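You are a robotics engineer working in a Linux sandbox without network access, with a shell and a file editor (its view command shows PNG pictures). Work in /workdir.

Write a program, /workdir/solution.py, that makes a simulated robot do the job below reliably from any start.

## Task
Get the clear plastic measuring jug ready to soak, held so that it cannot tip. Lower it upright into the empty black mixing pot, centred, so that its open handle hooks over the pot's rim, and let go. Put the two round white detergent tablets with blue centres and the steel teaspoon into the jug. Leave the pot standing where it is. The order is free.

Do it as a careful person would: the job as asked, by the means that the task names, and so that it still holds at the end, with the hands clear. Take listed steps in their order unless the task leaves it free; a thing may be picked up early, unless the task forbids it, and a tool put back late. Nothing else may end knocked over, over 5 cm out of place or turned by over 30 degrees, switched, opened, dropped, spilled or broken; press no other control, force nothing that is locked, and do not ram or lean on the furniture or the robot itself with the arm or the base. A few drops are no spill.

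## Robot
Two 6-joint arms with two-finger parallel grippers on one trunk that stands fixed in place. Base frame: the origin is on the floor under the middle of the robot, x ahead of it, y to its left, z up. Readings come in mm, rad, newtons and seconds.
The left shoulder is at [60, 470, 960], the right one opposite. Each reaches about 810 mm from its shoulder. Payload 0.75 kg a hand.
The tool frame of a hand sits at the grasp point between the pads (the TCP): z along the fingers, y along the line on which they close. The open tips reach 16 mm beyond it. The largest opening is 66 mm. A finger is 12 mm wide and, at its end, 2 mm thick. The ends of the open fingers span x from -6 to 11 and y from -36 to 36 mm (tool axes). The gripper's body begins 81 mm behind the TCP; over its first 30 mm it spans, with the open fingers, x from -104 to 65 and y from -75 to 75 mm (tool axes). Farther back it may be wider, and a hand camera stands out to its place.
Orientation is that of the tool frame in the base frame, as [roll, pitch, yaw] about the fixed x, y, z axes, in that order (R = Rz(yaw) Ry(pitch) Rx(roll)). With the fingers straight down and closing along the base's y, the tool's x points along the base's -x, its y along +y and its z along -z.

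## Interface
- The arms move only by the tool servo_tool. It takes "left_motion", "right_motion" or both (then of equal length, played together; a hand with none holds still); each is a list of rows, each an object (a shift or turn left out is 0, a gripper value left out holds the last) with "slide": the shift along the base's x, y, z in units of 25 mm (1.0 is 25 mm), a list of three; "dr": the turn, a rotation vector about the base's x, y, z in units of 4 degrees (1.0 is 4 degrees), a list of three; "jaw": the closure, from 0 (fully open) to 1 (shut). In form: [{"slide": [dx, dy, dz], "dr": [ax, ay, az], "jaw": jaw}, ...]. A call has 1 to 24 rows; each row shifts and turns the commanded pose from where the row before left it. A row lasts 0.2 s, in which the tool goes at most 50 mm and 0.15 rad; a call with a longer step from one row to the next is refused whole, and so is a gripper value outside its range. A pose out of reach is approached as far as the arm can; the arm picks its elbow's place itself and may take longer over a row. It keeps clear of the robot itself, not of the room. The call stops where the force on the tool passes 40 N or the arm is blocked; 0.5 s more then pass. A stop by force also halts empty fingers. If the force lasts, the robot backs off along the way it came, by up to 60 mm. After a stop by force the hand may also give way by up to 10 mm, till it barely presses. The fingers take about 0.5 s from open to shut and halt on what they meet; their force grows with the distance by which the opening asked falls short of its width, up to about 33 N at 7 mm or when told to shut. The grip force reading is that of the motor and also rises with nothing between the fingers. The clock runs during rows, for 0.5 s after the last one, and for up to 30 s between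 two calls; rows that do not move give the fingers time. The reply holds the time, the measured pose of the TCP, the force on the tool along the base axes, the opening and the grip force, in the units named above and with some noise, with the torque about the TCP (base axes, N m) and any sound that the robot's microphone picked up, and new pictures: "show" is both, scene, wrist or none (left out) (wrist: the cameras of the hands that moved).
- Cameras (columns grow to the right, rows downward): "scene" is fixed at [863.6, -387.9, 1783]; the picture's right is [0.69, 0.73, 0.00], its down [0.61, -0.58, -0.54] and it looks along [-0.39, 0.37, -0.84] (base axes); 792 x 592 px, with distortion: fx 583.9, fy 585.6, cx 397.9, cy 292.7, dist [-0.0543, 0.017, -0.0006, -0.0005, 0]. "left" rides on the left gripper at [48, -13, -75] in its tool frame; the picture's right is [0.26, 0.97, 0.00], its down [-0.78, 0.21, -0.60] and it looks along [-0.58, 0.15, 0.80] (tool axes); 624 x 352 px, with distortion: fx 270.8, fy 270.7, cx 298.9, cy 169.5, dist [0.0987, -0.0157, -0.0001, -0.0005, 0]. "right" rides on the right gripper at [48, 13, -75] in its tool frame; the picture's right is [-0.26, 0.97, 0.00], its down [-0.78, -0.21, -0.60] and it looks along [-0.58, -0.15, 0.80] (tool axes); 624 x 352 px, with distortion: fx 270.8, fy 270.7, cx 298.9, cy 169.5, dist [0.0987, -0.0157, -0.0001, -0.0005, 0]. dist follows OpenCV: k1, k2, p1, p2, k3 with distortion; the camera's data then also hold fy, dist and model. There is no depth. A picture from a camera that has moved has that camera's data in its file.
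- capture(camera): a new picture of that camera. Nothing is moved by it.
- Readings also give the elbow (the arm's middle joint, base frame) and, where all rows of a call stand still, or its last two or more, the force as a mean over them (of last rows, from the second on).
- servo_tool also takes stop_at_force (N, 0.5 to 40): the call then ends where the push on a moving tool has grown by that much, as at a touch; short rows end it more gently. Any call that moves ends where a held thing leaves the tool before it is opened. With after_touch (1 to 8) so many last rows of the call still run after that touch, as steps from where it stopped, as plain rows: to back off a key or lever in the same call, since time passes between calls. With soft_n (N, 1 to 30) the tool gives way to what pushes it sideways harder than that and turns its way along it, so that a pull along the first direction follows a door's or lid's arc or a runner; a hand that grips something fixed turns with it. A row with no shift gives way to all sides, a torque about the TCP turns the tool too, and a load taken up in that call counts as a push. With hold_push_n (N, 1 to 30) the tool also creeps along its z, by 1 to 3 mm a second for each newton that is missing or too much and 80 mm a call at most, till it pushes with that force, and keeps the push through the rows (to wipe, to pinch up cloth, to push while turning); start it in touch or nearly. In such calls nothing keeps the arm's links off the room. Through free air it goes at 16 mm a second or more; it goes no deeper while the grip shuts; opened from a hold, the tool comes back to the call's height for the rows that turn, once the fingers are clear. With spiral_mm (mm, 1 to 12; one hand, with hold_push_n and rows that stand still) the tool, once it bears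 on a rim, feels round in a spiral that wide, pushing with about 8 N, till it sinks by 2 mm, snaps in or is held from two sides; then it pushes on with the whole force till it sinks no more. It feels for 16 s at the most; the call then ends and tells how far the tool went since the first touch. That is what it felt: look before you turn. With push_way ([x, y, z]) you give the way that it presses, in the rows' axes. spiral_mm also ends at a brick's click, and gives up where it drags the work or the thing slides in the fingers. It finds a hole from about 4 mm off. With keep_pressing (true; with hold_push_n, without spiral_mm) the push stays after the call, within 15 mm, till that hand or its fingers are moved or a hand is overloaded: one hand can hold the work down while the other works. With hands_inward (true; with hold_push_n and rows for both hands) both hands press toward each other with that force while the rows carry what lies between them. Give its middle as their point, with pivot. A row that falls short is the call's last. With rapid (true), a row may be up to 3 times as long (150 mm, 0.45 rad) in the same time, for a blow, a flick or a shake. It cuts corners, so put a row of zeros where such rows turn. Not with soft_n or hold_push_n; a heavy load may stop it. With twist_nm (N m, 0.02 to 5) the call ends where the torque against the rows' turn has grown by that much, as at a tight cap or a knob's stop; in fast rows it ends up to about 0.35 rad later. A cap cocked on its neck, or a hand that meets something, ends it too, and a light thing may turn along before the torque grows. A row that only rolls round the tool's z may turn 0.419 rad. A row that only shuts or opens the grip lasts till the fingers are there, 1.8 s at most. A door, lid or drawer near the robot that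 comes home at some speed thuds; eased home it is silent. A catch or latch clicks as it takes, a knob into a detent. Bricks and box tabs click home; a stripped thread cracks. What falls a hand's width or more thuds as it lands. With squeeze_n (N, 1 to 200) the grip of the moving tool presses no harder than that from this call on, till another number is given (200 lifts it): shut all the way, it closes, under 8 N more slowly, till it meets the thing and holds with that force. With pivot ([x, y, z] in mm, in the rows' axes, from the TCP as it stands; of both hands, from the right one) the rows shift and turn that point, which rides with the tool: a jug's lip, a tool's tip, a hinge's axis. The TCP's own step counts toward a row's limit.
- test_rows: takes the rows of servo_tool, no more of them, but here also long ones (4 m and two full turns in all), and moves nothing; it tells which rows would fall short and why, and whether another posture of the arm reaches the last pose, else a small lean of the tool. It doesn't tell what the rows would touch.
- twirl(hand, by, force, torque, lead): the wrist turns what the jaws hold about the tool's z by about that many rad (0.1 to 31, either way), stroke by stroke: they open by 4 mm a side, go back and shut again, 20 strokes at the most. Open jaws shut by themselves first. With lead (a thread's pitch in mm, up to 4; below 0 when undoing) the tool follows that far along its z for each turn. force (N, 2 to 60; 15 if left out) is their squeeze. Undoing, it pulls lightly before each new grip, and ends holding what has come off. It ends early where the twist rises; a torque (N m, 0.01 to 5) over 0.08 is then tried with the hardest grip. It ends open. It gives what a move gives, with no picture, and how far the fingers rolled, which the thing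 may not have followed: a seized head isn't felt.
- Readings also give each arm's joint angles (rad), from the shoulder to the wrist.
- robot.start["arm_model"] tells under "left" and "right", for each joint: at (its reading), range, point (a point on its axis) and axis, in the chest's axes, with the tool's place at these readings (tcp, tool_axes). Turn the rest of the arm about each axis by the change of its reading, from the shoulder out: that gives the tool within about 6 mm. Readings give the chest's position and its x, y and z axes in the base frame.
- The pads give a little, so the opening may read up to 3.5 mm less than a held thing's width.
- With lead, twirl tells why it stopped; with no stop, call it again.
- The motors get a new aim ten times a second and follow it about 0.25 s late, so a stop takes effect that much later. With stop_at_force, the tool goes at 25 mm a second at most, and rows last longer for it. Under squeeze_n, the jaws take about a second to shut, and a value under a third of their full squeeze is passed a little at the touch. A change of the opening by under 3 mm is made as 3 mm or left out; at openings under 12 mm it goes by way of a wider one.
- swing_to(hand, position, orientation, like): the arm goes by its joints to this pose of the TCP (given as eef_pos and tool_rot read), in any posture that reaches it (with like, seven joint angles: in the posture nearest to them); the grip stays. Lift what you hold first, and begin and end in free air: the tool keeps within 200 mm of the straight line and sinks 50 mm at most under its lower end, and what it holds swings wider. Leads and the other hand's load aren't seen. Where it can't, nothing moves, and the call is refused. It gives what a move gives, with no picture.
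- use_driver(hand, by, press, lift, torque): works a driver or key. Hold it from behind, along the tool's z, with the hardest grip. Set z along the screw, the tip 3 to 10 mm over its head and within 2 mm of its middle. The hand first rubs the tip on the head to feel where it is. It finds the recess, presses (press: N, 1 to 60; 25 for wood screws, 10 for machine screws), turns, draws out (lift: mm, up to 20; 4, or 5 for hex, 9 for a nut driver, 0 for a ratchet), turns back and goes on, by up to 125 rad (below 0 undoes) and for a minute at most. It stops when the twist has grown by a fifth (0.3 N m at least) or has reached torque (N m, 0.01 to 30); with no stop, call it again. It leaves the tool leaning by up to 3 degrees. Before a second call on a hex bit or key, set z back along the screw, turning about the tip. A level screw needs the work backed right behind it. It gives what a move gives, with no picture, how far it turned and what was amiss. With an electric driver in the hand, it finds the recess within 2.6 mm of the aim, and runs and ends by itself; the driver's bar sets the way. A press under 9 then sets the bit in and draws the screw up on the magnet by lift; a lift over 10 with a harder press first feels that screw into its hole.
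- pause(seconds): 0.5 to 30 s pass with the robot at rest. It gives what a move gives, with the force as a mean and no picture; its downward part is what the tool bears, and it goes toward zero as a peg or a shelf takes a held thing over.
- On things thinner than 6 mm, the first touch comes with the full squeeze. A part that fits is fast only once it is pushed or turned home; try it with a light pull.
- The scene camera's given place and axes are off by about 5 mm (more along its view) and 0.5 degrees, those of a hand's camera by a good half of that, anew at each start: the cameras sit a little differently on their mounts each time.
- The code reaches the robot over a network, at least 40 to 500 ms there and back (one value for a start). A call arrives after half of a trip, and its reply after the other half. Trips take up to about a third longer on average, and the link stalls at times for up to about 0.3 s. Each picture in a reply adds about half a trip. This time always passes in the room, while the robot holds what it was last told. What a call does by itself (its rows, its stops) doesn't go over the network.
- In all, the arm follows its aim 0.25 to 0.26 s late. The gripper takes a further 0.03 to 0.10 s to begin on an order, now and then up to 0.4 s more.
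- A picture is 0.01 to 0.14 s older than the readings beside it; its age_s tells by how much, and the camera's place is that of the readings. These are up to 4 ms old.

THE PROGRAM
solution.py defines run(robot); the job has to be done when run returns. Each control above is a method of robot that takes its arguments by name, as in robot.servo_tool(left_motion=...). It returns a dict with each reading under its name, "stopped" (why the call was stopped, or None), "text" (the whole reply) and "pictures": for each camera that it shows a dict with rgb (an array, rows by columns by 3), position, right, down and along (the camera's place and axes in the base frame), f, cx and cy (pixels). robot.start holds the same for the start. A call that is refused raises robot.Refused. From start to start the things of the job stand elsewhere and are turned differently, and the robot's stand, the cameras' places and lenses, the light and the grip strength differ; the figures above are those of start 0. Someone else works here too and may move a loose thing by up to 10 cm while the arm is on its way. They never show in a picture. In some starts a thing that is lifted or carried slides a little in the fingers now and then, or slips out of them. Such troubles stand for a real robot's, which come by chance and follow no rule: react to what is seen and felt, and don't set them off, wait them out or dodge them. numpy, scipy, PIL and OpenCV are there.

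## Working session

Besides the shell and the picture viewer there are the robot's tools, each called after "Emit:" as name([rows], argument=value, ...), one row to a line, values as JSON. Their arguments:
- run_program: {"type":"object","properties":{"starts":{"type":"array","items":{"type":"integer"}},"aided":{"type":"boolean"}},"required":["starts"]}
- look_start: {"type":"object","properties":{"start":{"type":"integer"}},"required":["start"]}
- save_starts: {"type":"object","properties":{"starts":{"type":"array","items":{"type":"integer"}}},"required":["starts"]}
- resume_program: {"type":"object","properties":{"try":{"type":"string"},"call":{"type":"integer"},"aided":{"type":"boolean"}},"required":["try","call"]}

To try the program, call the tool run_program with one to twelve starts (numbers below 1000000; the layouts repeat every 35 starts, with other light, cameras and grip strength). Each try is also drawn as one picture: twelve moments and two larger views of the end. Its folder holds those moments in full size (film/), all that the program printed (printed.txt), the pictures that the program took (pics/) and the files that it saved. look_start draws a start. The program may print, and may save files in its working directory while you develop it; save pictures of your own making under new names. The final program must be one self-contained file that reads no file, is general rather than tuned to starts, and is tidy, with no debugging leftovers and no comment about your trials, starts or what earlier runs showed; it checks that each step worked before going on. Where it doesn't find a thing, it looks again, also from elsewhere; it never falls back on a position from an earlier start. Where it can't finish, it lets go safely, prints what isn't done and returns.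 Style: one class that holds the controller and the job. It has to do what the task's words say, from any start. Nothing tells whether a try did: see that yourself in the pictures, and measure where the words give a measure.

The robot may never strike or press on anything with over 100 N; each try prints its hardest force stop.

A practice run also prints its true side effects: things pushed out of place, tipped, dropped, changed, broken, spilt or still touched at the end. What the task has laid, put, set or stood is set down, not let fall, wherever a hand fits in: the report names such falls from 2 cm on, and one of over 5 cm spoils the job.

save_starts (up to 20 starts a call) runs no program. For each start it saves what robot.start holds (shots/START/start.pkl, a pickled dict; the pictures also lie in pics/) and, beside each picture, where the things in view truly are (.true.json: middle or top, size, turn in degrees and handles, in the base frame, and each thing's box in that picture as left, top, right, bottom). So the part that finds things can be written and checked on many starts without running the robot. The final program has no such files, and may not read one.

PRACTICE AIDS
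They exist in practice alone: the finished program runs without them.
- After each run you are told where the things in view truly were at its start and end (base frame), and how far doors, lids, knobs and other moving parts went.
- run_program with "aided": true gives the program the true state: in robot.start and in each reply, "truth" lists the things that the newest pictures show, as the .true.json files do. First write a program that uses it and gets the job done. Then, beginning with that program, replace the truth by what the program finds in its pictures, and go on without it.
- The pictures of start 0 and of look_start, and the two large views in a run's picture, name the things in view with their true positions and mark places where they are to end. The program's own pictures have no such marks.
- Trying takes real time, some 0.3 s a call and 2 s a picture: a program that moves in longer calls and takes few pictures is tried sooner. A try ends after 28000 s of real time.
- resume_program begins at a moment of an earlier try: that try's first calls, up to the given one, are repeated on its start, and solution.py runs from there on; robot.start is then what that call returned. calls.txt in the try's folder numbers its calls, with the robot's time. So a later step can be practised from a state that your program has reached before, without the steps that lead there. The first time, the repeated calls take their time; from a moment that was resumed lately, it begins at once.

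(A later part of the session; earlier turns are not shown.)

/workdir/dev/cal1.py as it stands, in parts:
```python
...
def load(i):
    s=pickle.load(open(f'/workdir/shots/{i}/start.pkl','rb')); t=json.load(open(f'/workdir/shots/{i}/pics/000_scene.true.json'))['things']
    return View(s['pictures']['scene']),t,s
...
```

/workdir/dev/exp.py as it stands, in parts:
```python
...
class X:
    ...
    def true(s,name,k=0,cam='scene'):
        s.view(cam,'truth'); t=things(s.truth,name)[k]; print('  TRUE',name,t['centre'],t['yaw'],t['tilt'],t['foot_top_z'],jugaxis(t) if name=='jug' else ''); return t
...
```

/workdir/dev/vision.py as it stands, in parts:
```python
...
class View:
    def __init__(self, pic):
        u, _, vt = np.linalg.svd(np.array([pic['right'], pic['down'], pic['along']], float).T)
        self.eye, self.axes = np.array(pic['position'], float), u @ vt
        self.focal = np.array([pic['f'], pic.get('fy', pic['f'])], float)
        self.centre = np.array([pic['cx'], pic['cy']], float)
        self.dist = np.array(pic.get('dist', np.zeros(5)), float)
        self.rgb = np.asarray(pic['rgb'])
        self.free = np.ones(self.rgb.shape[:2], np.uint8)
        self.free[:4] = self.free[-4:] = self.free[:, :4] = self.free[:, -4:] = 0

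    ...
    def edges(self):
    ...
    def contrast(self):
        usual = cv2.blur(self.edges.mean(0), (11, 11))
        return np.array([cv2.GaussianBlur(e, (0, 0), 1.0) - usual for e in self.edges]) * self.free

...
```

View /workdir/dev/m1.png

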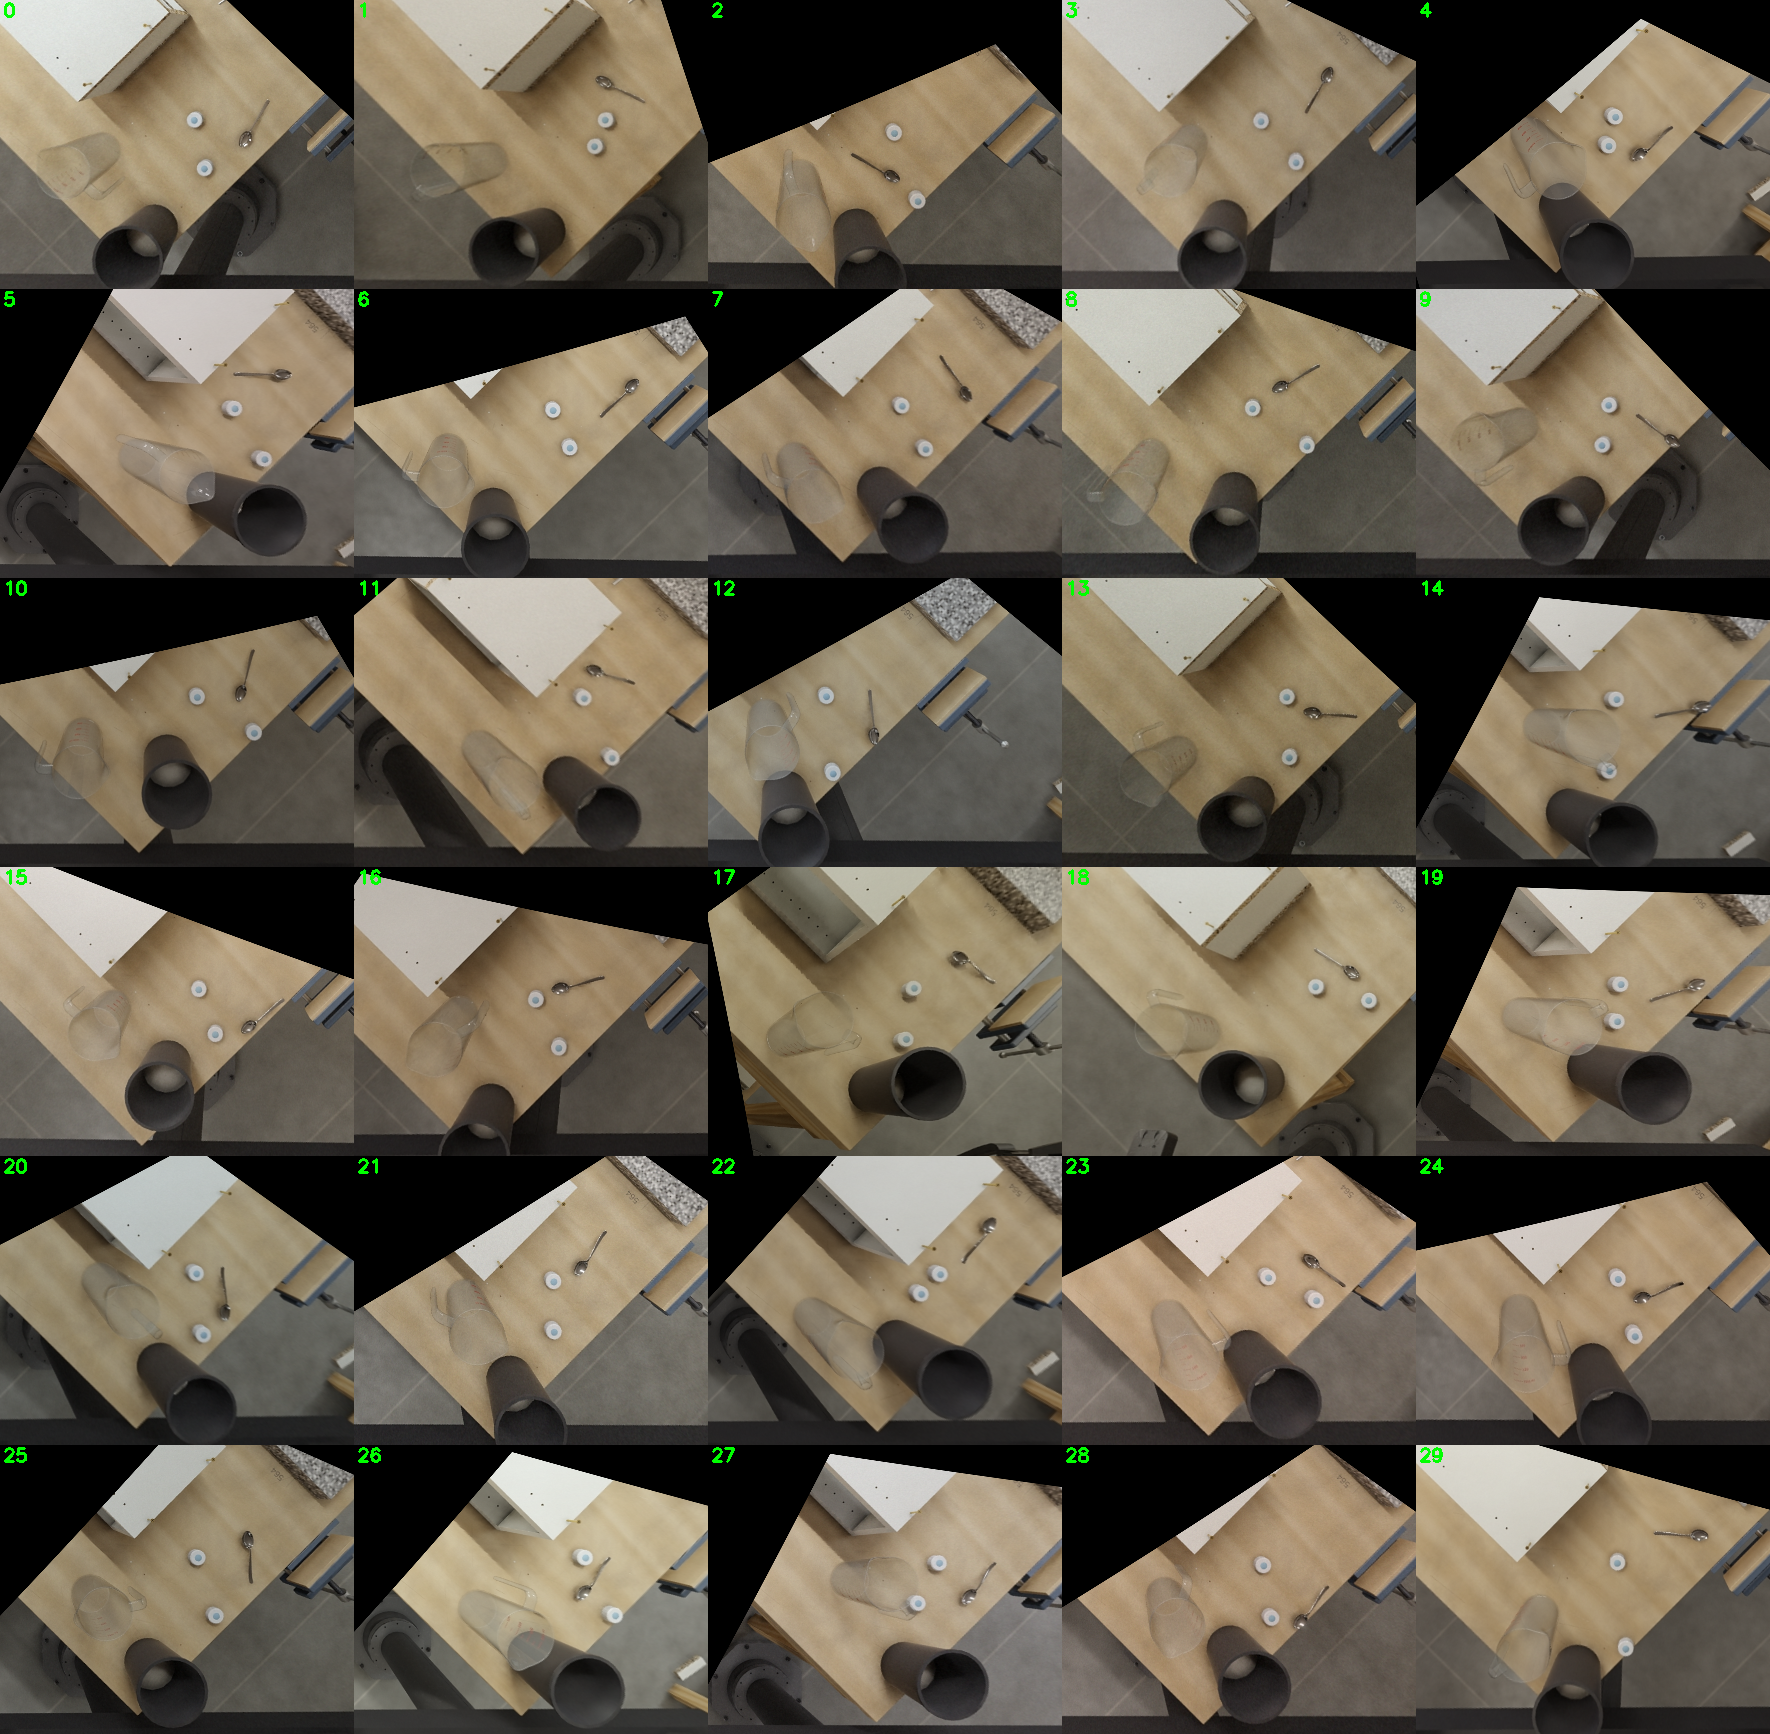

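```bash
mkdir -p /workdir/src; cd /workdir/src; cat > a_geometry.py <<'EOF'
"""Stands the measuring jug in the mixing pot, then puts the tablets and the teaspoon into it.

Things are found by laying outlines of their shapes over the edges in the pictures. The scene
camera tells roughly where they are; every grasp and release is then steered by a hand's camera,
so that errors in the arm's readings cancel. Lengths are in mm, angles in rad, poses 4 x 4.
"""
import itertools
from types import SimpleNamespace

import cv2
import numpy as np
from scipy.spatial.transform import Rotation

X, Y, Z = np.eye(3)
DEG = np.pi / 180
BENCH = 860.0                                # nominal height of the bench top
WORKSPACE = ((250, 830), (-500, 500))        # x and y that the hands can serve


# ---------------------------------------------------------------- geometry

def norm(v):
    return np.linalg.norm(v, axis=-1)


def unit(v):
    return v / (norm(v)[..., None] + 1e-9)


def dot(a, b):
    return np.sum(a * b, axis=-1, keepdims=True)


def grid(*axes):
    return np.array(list(itertools.product(*axes)), float)


def heading(v):
    return np.arctan2(v[..., 1], v[..., 0])


def shift(p):
    p = np.asarray(p, float)
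    T = np.tile(np.eye(4), p.shape[:-1] + (1, 1))
    T[..., :3, 3] = p
    return T


def turn(axis, angle=1.0):
    v = np.asarray(angle, float)[..., None] * axis
    T = shift(0 * v)
    T[..., :3, :3] = Rotation.from_rotvec(v.reshape(-1, 3)).as_matrix().reshape(v.shape + (3,))
    return T


def place(T):
    return T[..., :3, 3]


def apply(T, points):
    return np.asarray(points, float) @ np.swapaxes(T[..., :3, :3], -1, -2) + (
        place(T)[..., None, :] if np.ndim(points) > 1 else place(T))


def nudged(T, d):
    """T shifted by d[:3] and turned about its own origin by d[3:], both in base axes."""
    return shift(place(T) + d[..., :3]) @ turn(d[..., 3:]) @ shift(-place(T)) @ T


def difference(A, B):
    """The nudge that takes B to A."""
    return np.r_[place(A) - place(B), Rotation.from_matrix(A[:3, :3] @ B[:3, :3].T).as_rotvec()]


def levelled(T):
    return shift(place(T)) @ turn(Z, heading(T[:3, 0]))


def lean(T):
    return np.arccos(np.clip(T[..., 2, 2], -1, 1))


inverse = np.linalg.inv
EOF
cat > b_shapes.py <<'EOF'


# ---------------------------------------------------------------- shapes
# An outline is a table of rows: point, direction, two half axes of the section round the point
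# (zero for a sharp edge), the way that it faces (zero if seen from all sides) and a weight.

def edge(points, weight=1.0):
    points = np.asarray(points, float)
    return np.c_[points, unit(np.gradient(points, axis=0)), np.zeros((len(points), 9)),
                 np.full(len(points), weight)]


def circle(count):
    a = (np.arange(count) + 0.5) * 2 * np.pi / count
    return np.c_[np.cos(a), np.sin(a), 0 * a]


def loop(points, weight=1.0):
    return edge(np.r_[points[-1:], points, points[:1]], weight)[1:-1]


def ring(radius, height, count, weight=1.0, solid=False):
    rows = loop(circle(count) * radius + height * Z, weight)
    rows[:, 12:15] = circle(count) * solid
    return rows


def tube(points, wide, thick):
    """Both flanks of a rod whose middle line lies in the x-z plane."""
    rows = edge(points)
    rows[:, 6:9] = np.reshape(wide, (-1, 1)) * Y
    rows[:, 9:12] = np.reshape(thick, (-1, 1)) * np.cross(rows[:, 3:6], Y)
    other = rows.copy()
    other[:, 3:6] *= -1
    return np.r_[rows, other]


def cone(low, high, count):
    """Flanks of a cone between two pairs of radius and height."""
    radius, height = np.linspace(low, high, count).T
    return tube(np.outer(height, Z), radius, radius)


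def jug_body(spout):
    """The jug stands on its origin, with the spout toward -x and the handle toward +x."""
    off = np.abs(heading(-circle(56)))[:, None]
    bulge = spout * np.clip(1 - (np.hypot(off, 0.08) - 0.08) / 0.66, 0, 1) ** 2.3
    return np.r_[ring(58.9 + bulge, JUG_HEIGHT, 56), ring(48.6, 1, 32),
                 cone((50.4, 8), (57.4, 112), 10)]


def spoon_middle(x):
    """The middle line of the spoon, whose bowl lies toward +x."""
    z = np.interp(x, [-70, -52, -38, -15, 10, 24, 30], [4.3, 1.5, 2.6, 8, 11.8, 11, 8])
    return np.stack([x, 0 * x, z], -1)


def spoon_outline():
    c = circle(30)
    bowl = loop(np.c_[47.4 + 21.8 * c[:, 0], 14.5 * c[:, 1] * (1 - 0.09 * c[:, 0]), [8.2] * 30])
    x = np.linspace(-67, 19, 18)
    return np.r_[bowl[c[:, 0] > -0.98], edge([[-70, y, 4.3] for y in (-2, 0, 2)]),
                 tube(spoon_middle(x), np.interp(x, [-66, -45, -15, 10], [5, 4.4, 2.5, 1.4]), 1)]


def finger_outline(opening):
    along = np.linspace(0.06, 0.7, 10)[:, None]
    front, back = np.array([8, 0, 16.2]), np.array([-1.4, 0, 16.2])
    lines = [(front + 3.1 * Y) * (1 - along) + along * [19.7, 26, -40],
             back * (1 - along) + along * [-21.9, 5.7, -40],
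             front + (back - front) * np.linspace(0.2, 0.8, 6)[:, None]]
    return np.concatenate([edge((line + opening / 2 * Y) * [1, side, 1])
                           for line in lines for side in (-1, 1)])


JUG_HEIGHT, POT_HEIGHT = 145.0, 135.0
HANDLE = np.array([[x, 0, 132] for x in (63, 68, 74, 79)]
                  + [[84, 0, 131], [90.5, 0, 127], [94.4, 0, 120]]
                  + [[95, 0, z] for z in np.linspace(113, 37, 8)])
ROUND_JUG = jug_body(0)
OUTLINES = {
    'jug': np.r_[jug_body(11.8), tube(HANDLE, 10.4, 4.8)],
    'pot': np.r_[ring(78.4, POT_HEIGHT, 40), ring(71.2, POT_HEIGHT, 40),
                 ring(60.6, 0, 36, solid=True), cone((61.8, 10), (74.5, 115), 10)],
    'tablet': np.r_[ring(19.4, 15, 32), ring(8.2, 16.6, 24), ring(19, 2, 32, 0.6, solid=True),
                    cone((19.5, 5), (19.5, 11), 3)],
    'spoon': spoon_outline(),
}
EOF
cat > c_vision.py <<'EOF'


# ---------------------------------------------------------------- pictures

DIRECTIONS = 12


def make_view(picture):
    """A picture with its camera; `free` marks the pixels that may be used."""
    u, _, vt = np.linalg.svd(np.array([picture[k] for k in ('right', 'down', 'along')], float).T)
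    rgb = np.asarray(picture['rgb'])
    light = np.log(rgb.astype(np.float32) + 40)
    free = np.zeros(rgb.shape[:2], np.uint8)
    free[4:-4, 4:-4] = 1
    return SimpleNamespace(
        eye=np.array(picture['position'], float), axes=u @ vt, free=free, bright=rgb.max(2) > 90,
        focal=np.array([picture['f'], picture.get('fy', picture['f'])], float),
        centre=np.array([picture['cx'], picture['cy']], float),
        radial=np.array(picture.get('dist', np.zeros(5)), float)[[0, 1, 4]],
        tones=np.dstack([light @ np.float32([0.3, 0.5, 0.2]), light[..., 2] - light[..., 0]]))


def find_edges(view):
    """Adds maps of how much each pixel is a step or a line, one map for each direction."""
    y, x = np.mgrid[-8:9, -8:9]
    energy = []
    for a in np.arange(DIRECTIONS) * np.pi / DIRECTIONS:
        along, across = x * np.cos(a) + y * np.sin(a), y * np.cos(a) - x * np.sin(a)
        bell = np.exp(-0.5 * (along / 2.8) ** 2 - 0.5 * (across / 1.1) ** 2)
        step, line = bell * across, bell * (across ** 2 - np.average(across ** 2, weights=bell))
        energy.append(sum(cv2.filter2D(view.tones, -1, np.float32(k / np.linalg.norm(k))) ** 2
                          for k in (step, line)))
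    energy = np.array(energy)
    lit = (view.free > 0) & view.bright
    plain = lit if lit.sum() > 2000 else view.free > 0
    grain = np.percentile(energy[:, plain][:, ::7], 30, axis=(0, 1))
    energy = energy @ np.float32(1 / (grain + 1e-6))
    view.edges = energy / (cv2.dilate(energy.max(0), np.ones((5, 5), np.uint8)) + 40) * view.free
    usual = cv2.blur(view.edges.mean(0), (11, 11))
    view.contrast = np.array([cv2.GaussianBlur(e, (0, 0), 1) - usual for e in view.edges]) * view.free
    return view


def project(view, points):
    x, y, depth = np.moveaxis((points - view.eye) @ view.axes, -1, 0)
    depth = np.maximum(depth, 1.0)
    r = np.minimum((x * x + y * y) / (depth * depth), 2.5)
    k1, k2, k3 = view.radial
    scale = (1 + r * (k1 + r * (k2 + r * k3))) / depth
    return np.stack([x * scale, y * scale], -1) * view.focal + view.centre


def pixels(view, uv):
    """Row and column of the nearest pixels."""
    rows, columns = view.free.shape
    return (np.clip(uv[..., 1] + 0.5, 0, rows - 1).astype(int),
            np.clip(uv[..., 0] + 0.5, 0, columns - 1).astype(int))


def hide(view, corners):
    """Leaves out the part of the picture that a convex body covers."""
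    share = np.linspace(0, 1, 8)[:, None, None, None]
    points = (corners[:, None] * share + corners * (1 - share)).reshape(-1, 3)
    points = points[(points - view.eye) @ view.axes[:, 2] > 8]
    if len(points):
        hull = cv2.convexHull(np.int32(np.clip(project(view, points), -9000, 9000)))
        cv2.fillConvexPoly(view.free, hull, 0)
        cv2.polylines(view.free, [hull], True, 0, 11)


def trace(view, outline, T):
    """The outline as the view sees it at T: points, normals in the picture, maps and weights."""
    middle, way, wide, thick, facing, weight = np.split(outline, [3, 6, 9, 12, 15], axis=1)
    eye = apply(inverse(T), view.eye)
    points = middle
    for _ in range(3):
        side = np.cross(way, unit(points - eye))
        a, b = dot(wide, side), dot(thick, side)
        points = middle + (wide * a + thick * b) / (np.hypot(a, b) + 1e-9)
    faces_us = dot(facing, unit(eye - points)) >= 0.1 * dot(facing, facing)
    crosswise = norm(np.cross(way, unit(eye - middle))) > np.where(norm(wide) > 20, 0.5, 0.3)
    run = unit(project(view, apply(T, points + way)) - project(view, apply(T, points)))
    layer = np.rint(heading(run) * DIRECTIONS / np.pi).astype(int) % DIRECTIONS
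    return apply(T, points), run[:, ::-1] * [-1, 1], layer, (weight * faces_us)[:, 0] * crosswise


def support(view, outline, T, nudges):
    """How well the picture's edges bear out the outline, for many poses near T."""
    points, _, layer, weight = trace(view, outline, T)
    moved = apply(nudged(shift(place(T)), nudges), points[weight > 0] - place(T))
    found = view.contrast[(layer[weight > 0], *pixels(view, project(view, moved)))]
    return found @ weight[weight > 0] / (weight.sum() + 1e-9)


def fit(views, outline, prior, spread, start, reaches=(3, 3, 2, 2, 2, 1.4, 1.4, 1.4, 1, 1, 1, 1)):
    """Pulls an outline onto the edges. Gives its pose and the share of it that lies on edges."""
    T = start
    for reach in reaches:
        stiffness = np.diag((spread + 1e-6) ** -2.0)
        pull = stiffness @ difference(prior, T)
        found = seen = whole = 0.0
        for view in views:
            points, normal, layer, weight = trace(view, outline, T)
            uv = project(view, points)
            whole += weight.sum()
            weight = weight * view.free[pixels(view, uv)]
            seen += weight.sum()
            steps = np.linspace(-3, 3, 13 + 2 * int(4 * reach)) * reach
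            u, v = np.float32(uv[:, None] + steps[:, None] * normal[:, None]).transpose(2, 0, 1)
            rows, columns = view.free.shape
            strength = cv2.remap(view.edges.reshape(-1, columns), u,
                                 np.clip(v, 0, rows - 1) + np.float32(layer[:, None] * rows),
                                 cv2.INTER_LINEAR) ** 2 * np.exp(-0.5 * (steps / reach) ** 2)
            total = strength.sum(1) * (steps[1] - steps[0])
            weight = weight * total / (total + 0.25)
            found += weight.sum()
            gap = strength @ steps / (strength.sum(1) + 1e-9)
            slope = np.hstack([10 * dot(project(view, points + 0.1 * e) - uv, normal)
                               for e in (X, Y, Z)])
            slope = np.c_[slope, np.cross(points - place(T), slope)]
            weighted = slope.T * weight / (2 * reach) ** 2
            stiffness, pull = stiffness + weighted @ slope, pull + 1.5 * weighted @ gap
        T = nudged(T, np.linalg.solve(stiffness, pull))
    return T, found / max(seen, 0.35 * whole, 1e-9)


def track(views, outline, prior, spread):
    """The best fit near the prior pose; spread holds six standard deviations."""
    spread = np.array(spread, float)
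    middle = shift(outline[:, :3].mean(0))
    outline = np.c_[outline[:, :3] - place(middle), outline[:, 3:]]
    prior = prior @ middle
    draw = np.random.default_rng(0).normal
    nudges = draw(size=(5000, 6)) * spread
    for narrowing in (0.35, 0.15, 0.07, 0.03):
        merit = np.mean([support(view, outline, prior, nudges) for view in views], 0)
        merit -= 0.002 * norm(nudges / (spread + 1e-9)) ** 2
        best = nudges[np.argsort(-merit)[:40]]
        nudges = np.r_[best, np.repeat(best, 40, 0) + draw(size=(1600, 6)) * spread * narrowing]
    T, quality = max((fit(views, outline, prior, spread, nudged(prior, d), (2, 2, 1.4, 1.4, 1, 1, 1, 1))
                      for d in best[[0, 8, 30]]), key=lambda result: result[1])
    return T @ inverse(middle), quality


def peaks(score, count, apart):
    """Indices of the highest local maxima of a map."""
    top = np.argwhere(score == cv2.dilate(score, np.ones((apart, apart), np.uint8)))
    return top[np.argsort(-score[tuple(top.T)])[:count]]


def standing_spots(view, outline, region):
    """Likely places on the bench for a tall round thing."""
    step, tile = 4, 20
    xs, ys = (np.arange(low, high, step * tile) + step * tile / 2 for low, high in region)
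    offsets = (np.arange(tile) - tile / 2) * step
    nudges = np.c_[grid(offsets, offsets), np.zeros((tile * tile, 4))]
    score = np.block([[support(view, outline, shift([x, y, BENCH]), nudges).reshape(tile, tile)
                       for y in ys] for x in xs])
    return [np.r_[[low for low, _ in region] + step * index, BENCH] for index in peaks(score, 4, 9)]


def pale_spots(view, region, size):
    """Places on the bench where something small is less yellow than the wood round it."""
    step = 2
    xs, ys = (np.arange(low, high, step) for low, high in region)
    uv = np.float32(project(view, np.dstack(np.meshgrid(xs, ys, BENCH + 10, indexing='ij'))))
    blueness = cv2.GaussianBlur(view.tones[..., 1], (0, 0), 1)[pixels(view, uv)]
    free = view.free[pixels(view, uv)]
    disc = cv2.getStructuringElement(cv2.MORPH_ELLIPSE, (29, 29))
    score = cv2.morphologyEx(np.where(free, blueness, blueness.min()), cv2.MORPH_TOPHAT, disc)
    score = cv2.GaussianBlur(score, (0, 0), size / 4 / step)
    return [np.array([xs[i], ys[j], BENCH]) for i, j in peaks(score, 10, 11) if score[i, j] > 0.04]


def tone(view, T, points):
    """Median lightness and blueness at those of a thing's points that are in view."""
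    where = pixels(view, project(view, apply(T, points)))
    tones = view.tones[where][view.free[where] > 0]
    return np.median(tones, 0) if len(tones) else np.full(2, np.nan)


def looks_like(view, name, T):
    """Whether the colours at T suit the thing."""
    c = circle(16)
    if name == 'tablet':
        white = tone(view, T, 14 * c + 15 * Z)
        return (tone(view, T, 4 * c + 16 * Z) - white)[1] > 0.06
    if name == 'spoon':
        bowl = tone(view, T, c * [12, 7, 0] + [47, 0, 8])
        return (bowl - tone(view, T, c * [32, 26, 0] + [40, 0, 0]))[1] > 0.04
    return True


def search(view, name, region=WORKSPACE):
    """Poses and qualities of what may be the named thing standing on the bench, best first."""
    outline = OUTLINES[name]
    if name in ('jug', 'pot'):
        spots = standing_spots(view, ROUND_JUG if name == 'jug' else outline, region)
    else:
        spots = pale_spots(view, region, 39 if name == 'tablet' else 29)
    yaws = np.arange(0, 360, 3 if name == 'spoon' else 6) * DEG if name in ('jug', 'spoon') else [0]
    to_origin = shift(-47 * X if name == 'spoon' else 0 * X)
    nudges = np.c_[grid(*[np.arange(-6, 7, 2)] * 2), np.zeros((49, 4))]
    spread = np.array([6, 6, 4, 0.01, 0.01, 0.03 * (len(yaws) > 1)])
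    results = []
    for spot in spots:
        poses = shift(spot) @ turn(Z, yaws) @ to_origin
        merit = np.array([support(view, outline, T, nudges) for T in poses])
        i, j = np.unravel_index(merit.argmax(), merit.shape)
        start = nudged(poses[i], nudges[j])
        T, quality = fit([view], outline, start, spread, start)
        results.append((T, quality, merit.max(), looks_like(view, name, T)))
    return sorted(results, key=lambda result: -result[1])
EOF
cat > ../dev/tsearch.py <<'EOF'
import sys,time,pickle,json,glob
exec(''.join(open(f).read() for f in sorted(glob.glob('/workdir/src/[abc]_*.py'))))
np.set_printoptions(precision=1,suppress=True,linewidth=200)
def truth(t):
    a=t['yaw']*DEG; c=np.array(t['centre'][:2]+[860.])
    if 'jug' in t['name']: c-=14*np.array([np.cos(a),np.sin(a),0])
    return shift(c)@turn(Z,a)
if __name__=='__main__':
  for i in range(int(sys.argv[1]),int(sys.argv[2])):
    s=pickle.load(open(f'/workdir/shots/{i}/start.pkl','rb')); tt=json.load(open(f'/workdir/shots/{i}/pics/000_scene.true.json'))['things']
    t0=time.time(); v=find_edges(make_view(s['pictures']['scene'])); out=f'{i:2d}'
    for name in ('jug','pot','tablet','spoon'):
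        ts=[truth(t) for t in tt if name in t['name'] and 'size' in t]; res=search(v,name); good=[]; bad=[]
        for T,q,m,ok in res:
            d=min((difference(T,G) for G in ts),key=lambda d:norm(d[:3]))
            hit=norm(d[:3])<25 and (name in('pot','tablet') or abs(d[5])<.2)
            (good if hit else bad).append(f"{q:.2f}/{m:.2f}{'' if ok else '!'}"+(f" e{norm(d[:3]):.0f}" if hit else ''))
        out+=f" | {name[0]} {' '.join(good[:len(ts)]) or 'MISS'} x {bad[0] if bad else '-'}"
    print(out,f'{time.time()-t0:.1f}s',flush=True)
EOF
cd ../dev; (OMP_NUM_THREADS=1 python tsearch.py 0 20 > o1.txt 2>&1 &) ; OMP_NUM_THREADS=1 python tsearch.py 20 40 > o2.txt 2>&1; sleep 8; cat o1.txt o2.txt
```

```text
 0 | j 0.70/0.34 e4 x 0.45/0.17 | p 0.70/0.37 e4 x 0.39/0.10 | t 0.82/0.45 e3 0.81/0.43 e4 x 0.38/0.13 | s MISS x 0.62/0.29 2.4s
 1 | j 0.63/0.29 e9 x 0.49/0.17 | p 0.73/0.39 e7 x 0.47/0.16 | t 0.82/0.47 e7 0.82/0.47 e7 x 0.44/0.12 | s 0.74/0.39 e6 x 0.61/0.30 2.2s
 2 | j 0.67/0.27 e7 x 0.40/0.14 | p 0.73/0.41 e6 x 0.27/0.07 | t 0.81/0.50 e5 0.80/0.45 e6 x 0.38/0.11! | s 0.79/0.45 e5 x 0.54/0.24 2.3s
 3 | j 0.69/0.33 e8 x 0.44/0.16 | p 0.70/0.37 e7 x 0.35/0.11 | t 0.82/0.47 e6 0.82/0.42 e6 x 0.50/0.14! | s MISS x 0.67/0.32 2.4s
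 4 | j 0.76/0.40 e7 x 0.46/0.18 | p 0.73/0.38 e10 x 0.41/0.15 | t 0.81/0.51 e13 0.81/0.47 e12 x 0.51/0.14 | s 0.71/0.33 e13 x 0.58/0.28 2.5s
 5 | j 0.76/0.35 e11 x 0.43/0.15 | p 0.71/0.38 e9 x 0.39/0.09 | t 0.77/0.39 e9 0.74/0.33 e10 x 0.40/0.10! | s 0.72/0.35 e15 x 0.61/0.28 2.4s
 6 | j 0.71/0.36 e8 x 0.43/0.14 | p 0.72/0.36 e6 x 0.36/0.10 | t 0.81/0.48 e2 0.80/0.47 e1 x 0.47/0.14! | s 0.77/0.41 e6 x 0.61/0.30 2.3s
 7 | j 0.69/0.35 e14 x 0.44/0.15 | p 0.68/0.33 e18 x 0.40/0.15 | t 0.79/0.42 e20 0.77/0.38 e22 x 0.50/0.16! | s MISS x 0.63/0.28 2.3s
 8 | j 0.61/0.30 e14 x 0.43/0.15 | p 0.67/0.35 e16 x 0.38/0.13 | t 0.82/0.47 e17 0.79/0.40 e19 x 0.54/0.13! | s 0.76/0.43 e17 x 0.58/0.25 2.3s
 9 | j 0.67/0.31 e12 x 0.44/0.15 | p 0.72/0.37 e12 x 0.39/0.10 | t 0.82/0.49 e11 0.81/0.44 e12 x 0.44/0.14 | s MISS x 0.62/0.22! 2.3s
10 | j 0.71/0.36 e5 x 0.40/0.12 | p 0.71/0.38 e6 x 0.33/0.09 | t 0.82/0.49 e7 0.80/0.50 e7 x 0.33/0.06! | s MISS x 0.64/0.30 2.3s
11 | j 0.63/0.29 e6 x 0.44/0.18 | p 0.68/0.35 e4 x 0.38/0.12 | t 0.73/0.32 e5 0.67/0.28 e5 x 0.44/0.08! | s 0.74/0.38 e4 x 0.69/0.36 2.4s
12 | j 0.76/0.40 e8 x 0.45/0.15 | p 0.73/0.38 e9 x 0.40/0.14 | t 0.79/0.49 e8 0.77/0.44 e10 x 0.36/0.08! | s MISS x 0.57/0.30 2.4s
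13 | j 0.68/0.34 e5 x 0.43/0.13 | p 0.70/0.35 e4 x 0.35/0.10 | t 0.82/0.45 e4 0.81/0.43 e4 x 0.46/0.14 | s 0.75/0.40 e3 x 0.52/0.18 2.3s
14 | j 0.68/0.32 e9 x 0.39/0.10 | p 0.72/0.39 e8 x 0.36/0.12 | t 0.80/0.44 e10 0.77/0.40 e9 x 0.38/0.04! | s MISS x 0.61/0.29 2.3s
15 | j 0.73/0.40 e8 x 0.43/0.15 | p 0.70/0.37 e5 x 0.31/0.09 | t 0.82/0.49 e6 0.80/0.45 e6 x 0.52/0.18! | s MISS x 0.64/0.30 2.2s
16 | j 0.73/0.38 e7 x 0.43/0.15 | p 0.72/0.41 e5 x 0.34/0.10 | t 0.81/0.46 e6 0.80/0.45 e5 x 0.52/0.07 | s 0.77/0.43 e5 x 0.58/0.30 2.2s
17 | j 0.71/0.34 e13 x 0.45/0.15 | p 0.73/0.42 e14 x 0.33/0.11 | t 0.76/0.37 e15 0.76/0.38 e15 x 0.32/0.07! | s MISS x 0.59/0.29 2.4s
18 | j 0.69/0.34 e15 x 0.48/0.15 | p 0.75/0.43 e13 x 0.41/0.13 | t 0.84/0.50 e11 0.83/0.47 e12 x 0.43/0.12 | s 0.69/0.34 e11 x 0.57/0.20 2.3s
19 | j 0.69/0.32 e3 x 0.38/0.12 | p 0.71/0.37 e5 x 0.39/0.13 | t 0.78/0.41 e4 0.78/0.42 e3 x 0.38/0.09! | s MISS x 0.61/0.24 2.4s
20 | j 0.75/0.39 e12 x 0.45/0.16 | p 0.71/0.35 e13 x 0.44/0.15 | t 0.77/0.39 e17 0.74/0.35 e18 x 0.46/0.02! | s MISS x 0.66/0.25 2.4s
21 | j 0.70/0.36 e9 x 0.40/0.13 | p 0.69/0.38 e10 x 0.33/0.07 | t 0.80/0.46 e10 0.80/0.45 e10 x 0.27/0.03 | s MISS x 0.57/0.27 2.3s
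22 | j 0.73/0.39 e8 x 0.43/0.19 | p 0.73/0.40 e7 x 0.44/0.16 | t 0.76/0.38 e7 0.75/0.35 e7 x 0.60/0.18 | s 0.75/0.41 e6 x 0.70/0.38 2.3s
23 | j 0.70/0.35 e13 x 0.44/0.16 | p 0.67/0.34 e14 x 0.35/0.12 | t 0.78/0.41 e13 0.77/0.39 e16 x 0.38/0.09! | s 0.76/0.41 e16 x 0.62/0.28 2.4s
24 | j 0.75/0.41 e5 x 0.43/0.16 | p 0.69/0.36 e7 x 0.37/0.12 | t 0.80/0.45 e6 0.78/0.43 e8 x 0.34/0.05 | s MISS x 0.62/0.28 2.4s
25 | j 0.74/0.41 e19 x 0.43/0.13 | p 0.70/0.38 e20 x 0.30/0.07 | t 0.81/0.46 e20 0.80/0.45 e20 x 0.39/0.09! | s 0.77/0.40 e19 x 0.58/0.27 2.4s
26 | j 0.76/0.42 e15 x 0.46/0.19 | p 0.73/0.40 e18 x 0.40/0.14 | t 0.77/0.40 e19 0.77/0.37 e19 x 0.49/0.13! | s MISS x 0.66/0.31 2.3s
27 | j 0.64/0.27 e3 x 0.43/0.13 | p 0.72/0.41 e3 x 0.34/0.11 | t 0.79/0.43 e3 0.78/0.42 e3 x 0.47/0.12 | s MISS x 0.59/0.22! 2.4s
28 | j 0.72/0.34 e4 x 0.38/0.12 | p 0.68/0.34 e4 x 0.25/0.08 | t 0.79/0.44 e3 0.78/0.44 e4 x 0.42/0.07 | s MISS x 0.59/0.26 2.3s
29 | j 0.66/0.35 e15 x 0.48/0.18 | p 0.70/0.39 e17 x 0.41/0.13 | t 0.82/0.45 e15 0.76/0.40 e17 x 0.49/0.14! | s MISS x 0.62/0.27 2.3s
30 | j 0.66/0.32 e10 x 0.46/0.15 | p 0.74/0.39 e9 x 0.47/0.14 | t 0.83/0.45 e10 0.82/0.42 e9 x 0.36/0.06! | s MISS x 0.58/0.23 2.3s
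31 | j 0.75/0.41 e7 x 0.46/0.14 | p 0.69/0.37 e7 x 0.34/0.11 | t 0.80/0.41 e7 0.79/0.44 e7 x 0.51/0.14! | s 0.73/0.37 e6 x 0.60/0.28 2.3s
32 | j 0.67/0.33 e7 x 0.44/0.15 | p 0.73/0.38 e5 x 0.31/0.08 | t 0.79/0.45 e3 0.76/0.40 e4 x 0.42/0.13! | s 0.75/0.36 e4 x 0.57/0.29 2.3s
33 | j 0.70/0.32 e9 x 0.38/0.12 | p 0.71/0.40 e10 x 0.29/0.07 | t 0.80/0.47 e9 0.79/0.48 e9 x 0.34/0.06! | s MISS x 0.63/0.32 2.3s
34 | j 0.74/0.39 e11 x 0.47/0.19 | p 0.73/0.42 e11 x 0.40/0.14 | t 0.79/0.42 e11 0.78/0.38 e12 x 0.48/0.12! | s 0.74/0.36 e15 x 0.64/0.29 2.2s
35 | j 0.72/0.31 e3 x 0.44/0.15 | p 0.69/0.38 e4 x 0.42/0.10 | t 0.78/0.43 e3 0.78/0.41 e3 x 0.37/0.04 | s 0.69/0.34 e3 x 0.63/0.29 2.2s
36 | j 0.63/0.27 e3 x 0.42/0.15 | p 0.65/0.34 e3 x 0.31/0.08 | t 0.82/0.47 e2 0.81/0.44 e3 x 0.43/0.13! | s 0.74/0.39 e3 x 0.59/0.28 2.2s
37 | j 0.72/0.31 e7 x 0.40/0.12 | p 0.74/0.41 e7 x 0.28/0.07 | t 0.81/0.50 e6 0.79/0.47 e6 x 0.43/0.12! | s 0.77/0.42 e8 x 0.55/0.22 2.3s
38 | j 0.70/0.37 e4 x 0.39/0.11 | p 0.67/0.34 e4 x 0.27/0.07 | t 0.80/0.41 e3 0.79/0.43 e3 x 0.45/0.12! | s 0.77/0.45 e4 x 0.62/0.27 2.3s
39 | j 0.76/0.37 e10 x 0.47/0.18 | p 0.72/0.33 e13 x 0.38/0.14 | t 0.81/0.50 e15 0.81/0.47 e16 x 0.40/0.04 | s MISS x 0.58/0.28 2.4s
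```

```bash
cd /workdir/dev; cat > tmap.py <<'EOF'
from tsearch import *
ims=[]
for i in (0,3,9,12,14,19,20,27):
    s=pickle.load(open(f'/workdir/shots/{i}/start.pkl','rb')); tt=json.load(open(f'/workdir/shots/{i}/pics/000_scene.true.json'))['things']
    c=[t for t in tt if 'spoon' in t['name'] and 'size' in t][0]['centre']; v=make_view(s['pictures']['scene'])
    xs,ys=np.arange(-110,110,1.)+c[0],np.arange(-110,110,1.)+c[1]
    uv=np.float32(project(v,np.dstack(np.meshgrid(xs,ys,870.,indexing='ij'))))
    rgb=cv2.remap(s['pictures']['scene']['rgb'][...,::-1].copy(),uv[...,0],uv[...,1],1); t=cv2.remap(v.tones,uv[...,0],uv[...,1],1)
    disc=cv2.getStructuringElement(2,(57,57)); b=cv2.morphologyEx(cv2.GaussianBlur(t[...,1],(0,0),1.5),cv2.MORPH_TOPHAT,disc); d=cv2.morphologyEx(t[...,0].copy(),cv2.MORPH_BLACKHAT,disc)
    g=lambda a:cv2.cvtColor(np.uint8(np.clip(a,0,1)*255),cv2.COLOR_GRAY2BGR)
    ims.append(np.vstack([rgb,g(b/.4),g(d/1.),g(t[...,1]/.6+1)]))
cv2.imwrite('m1.png',np.hstack(ims))
EOF
python tmap.py
```

```text
(no output)
```

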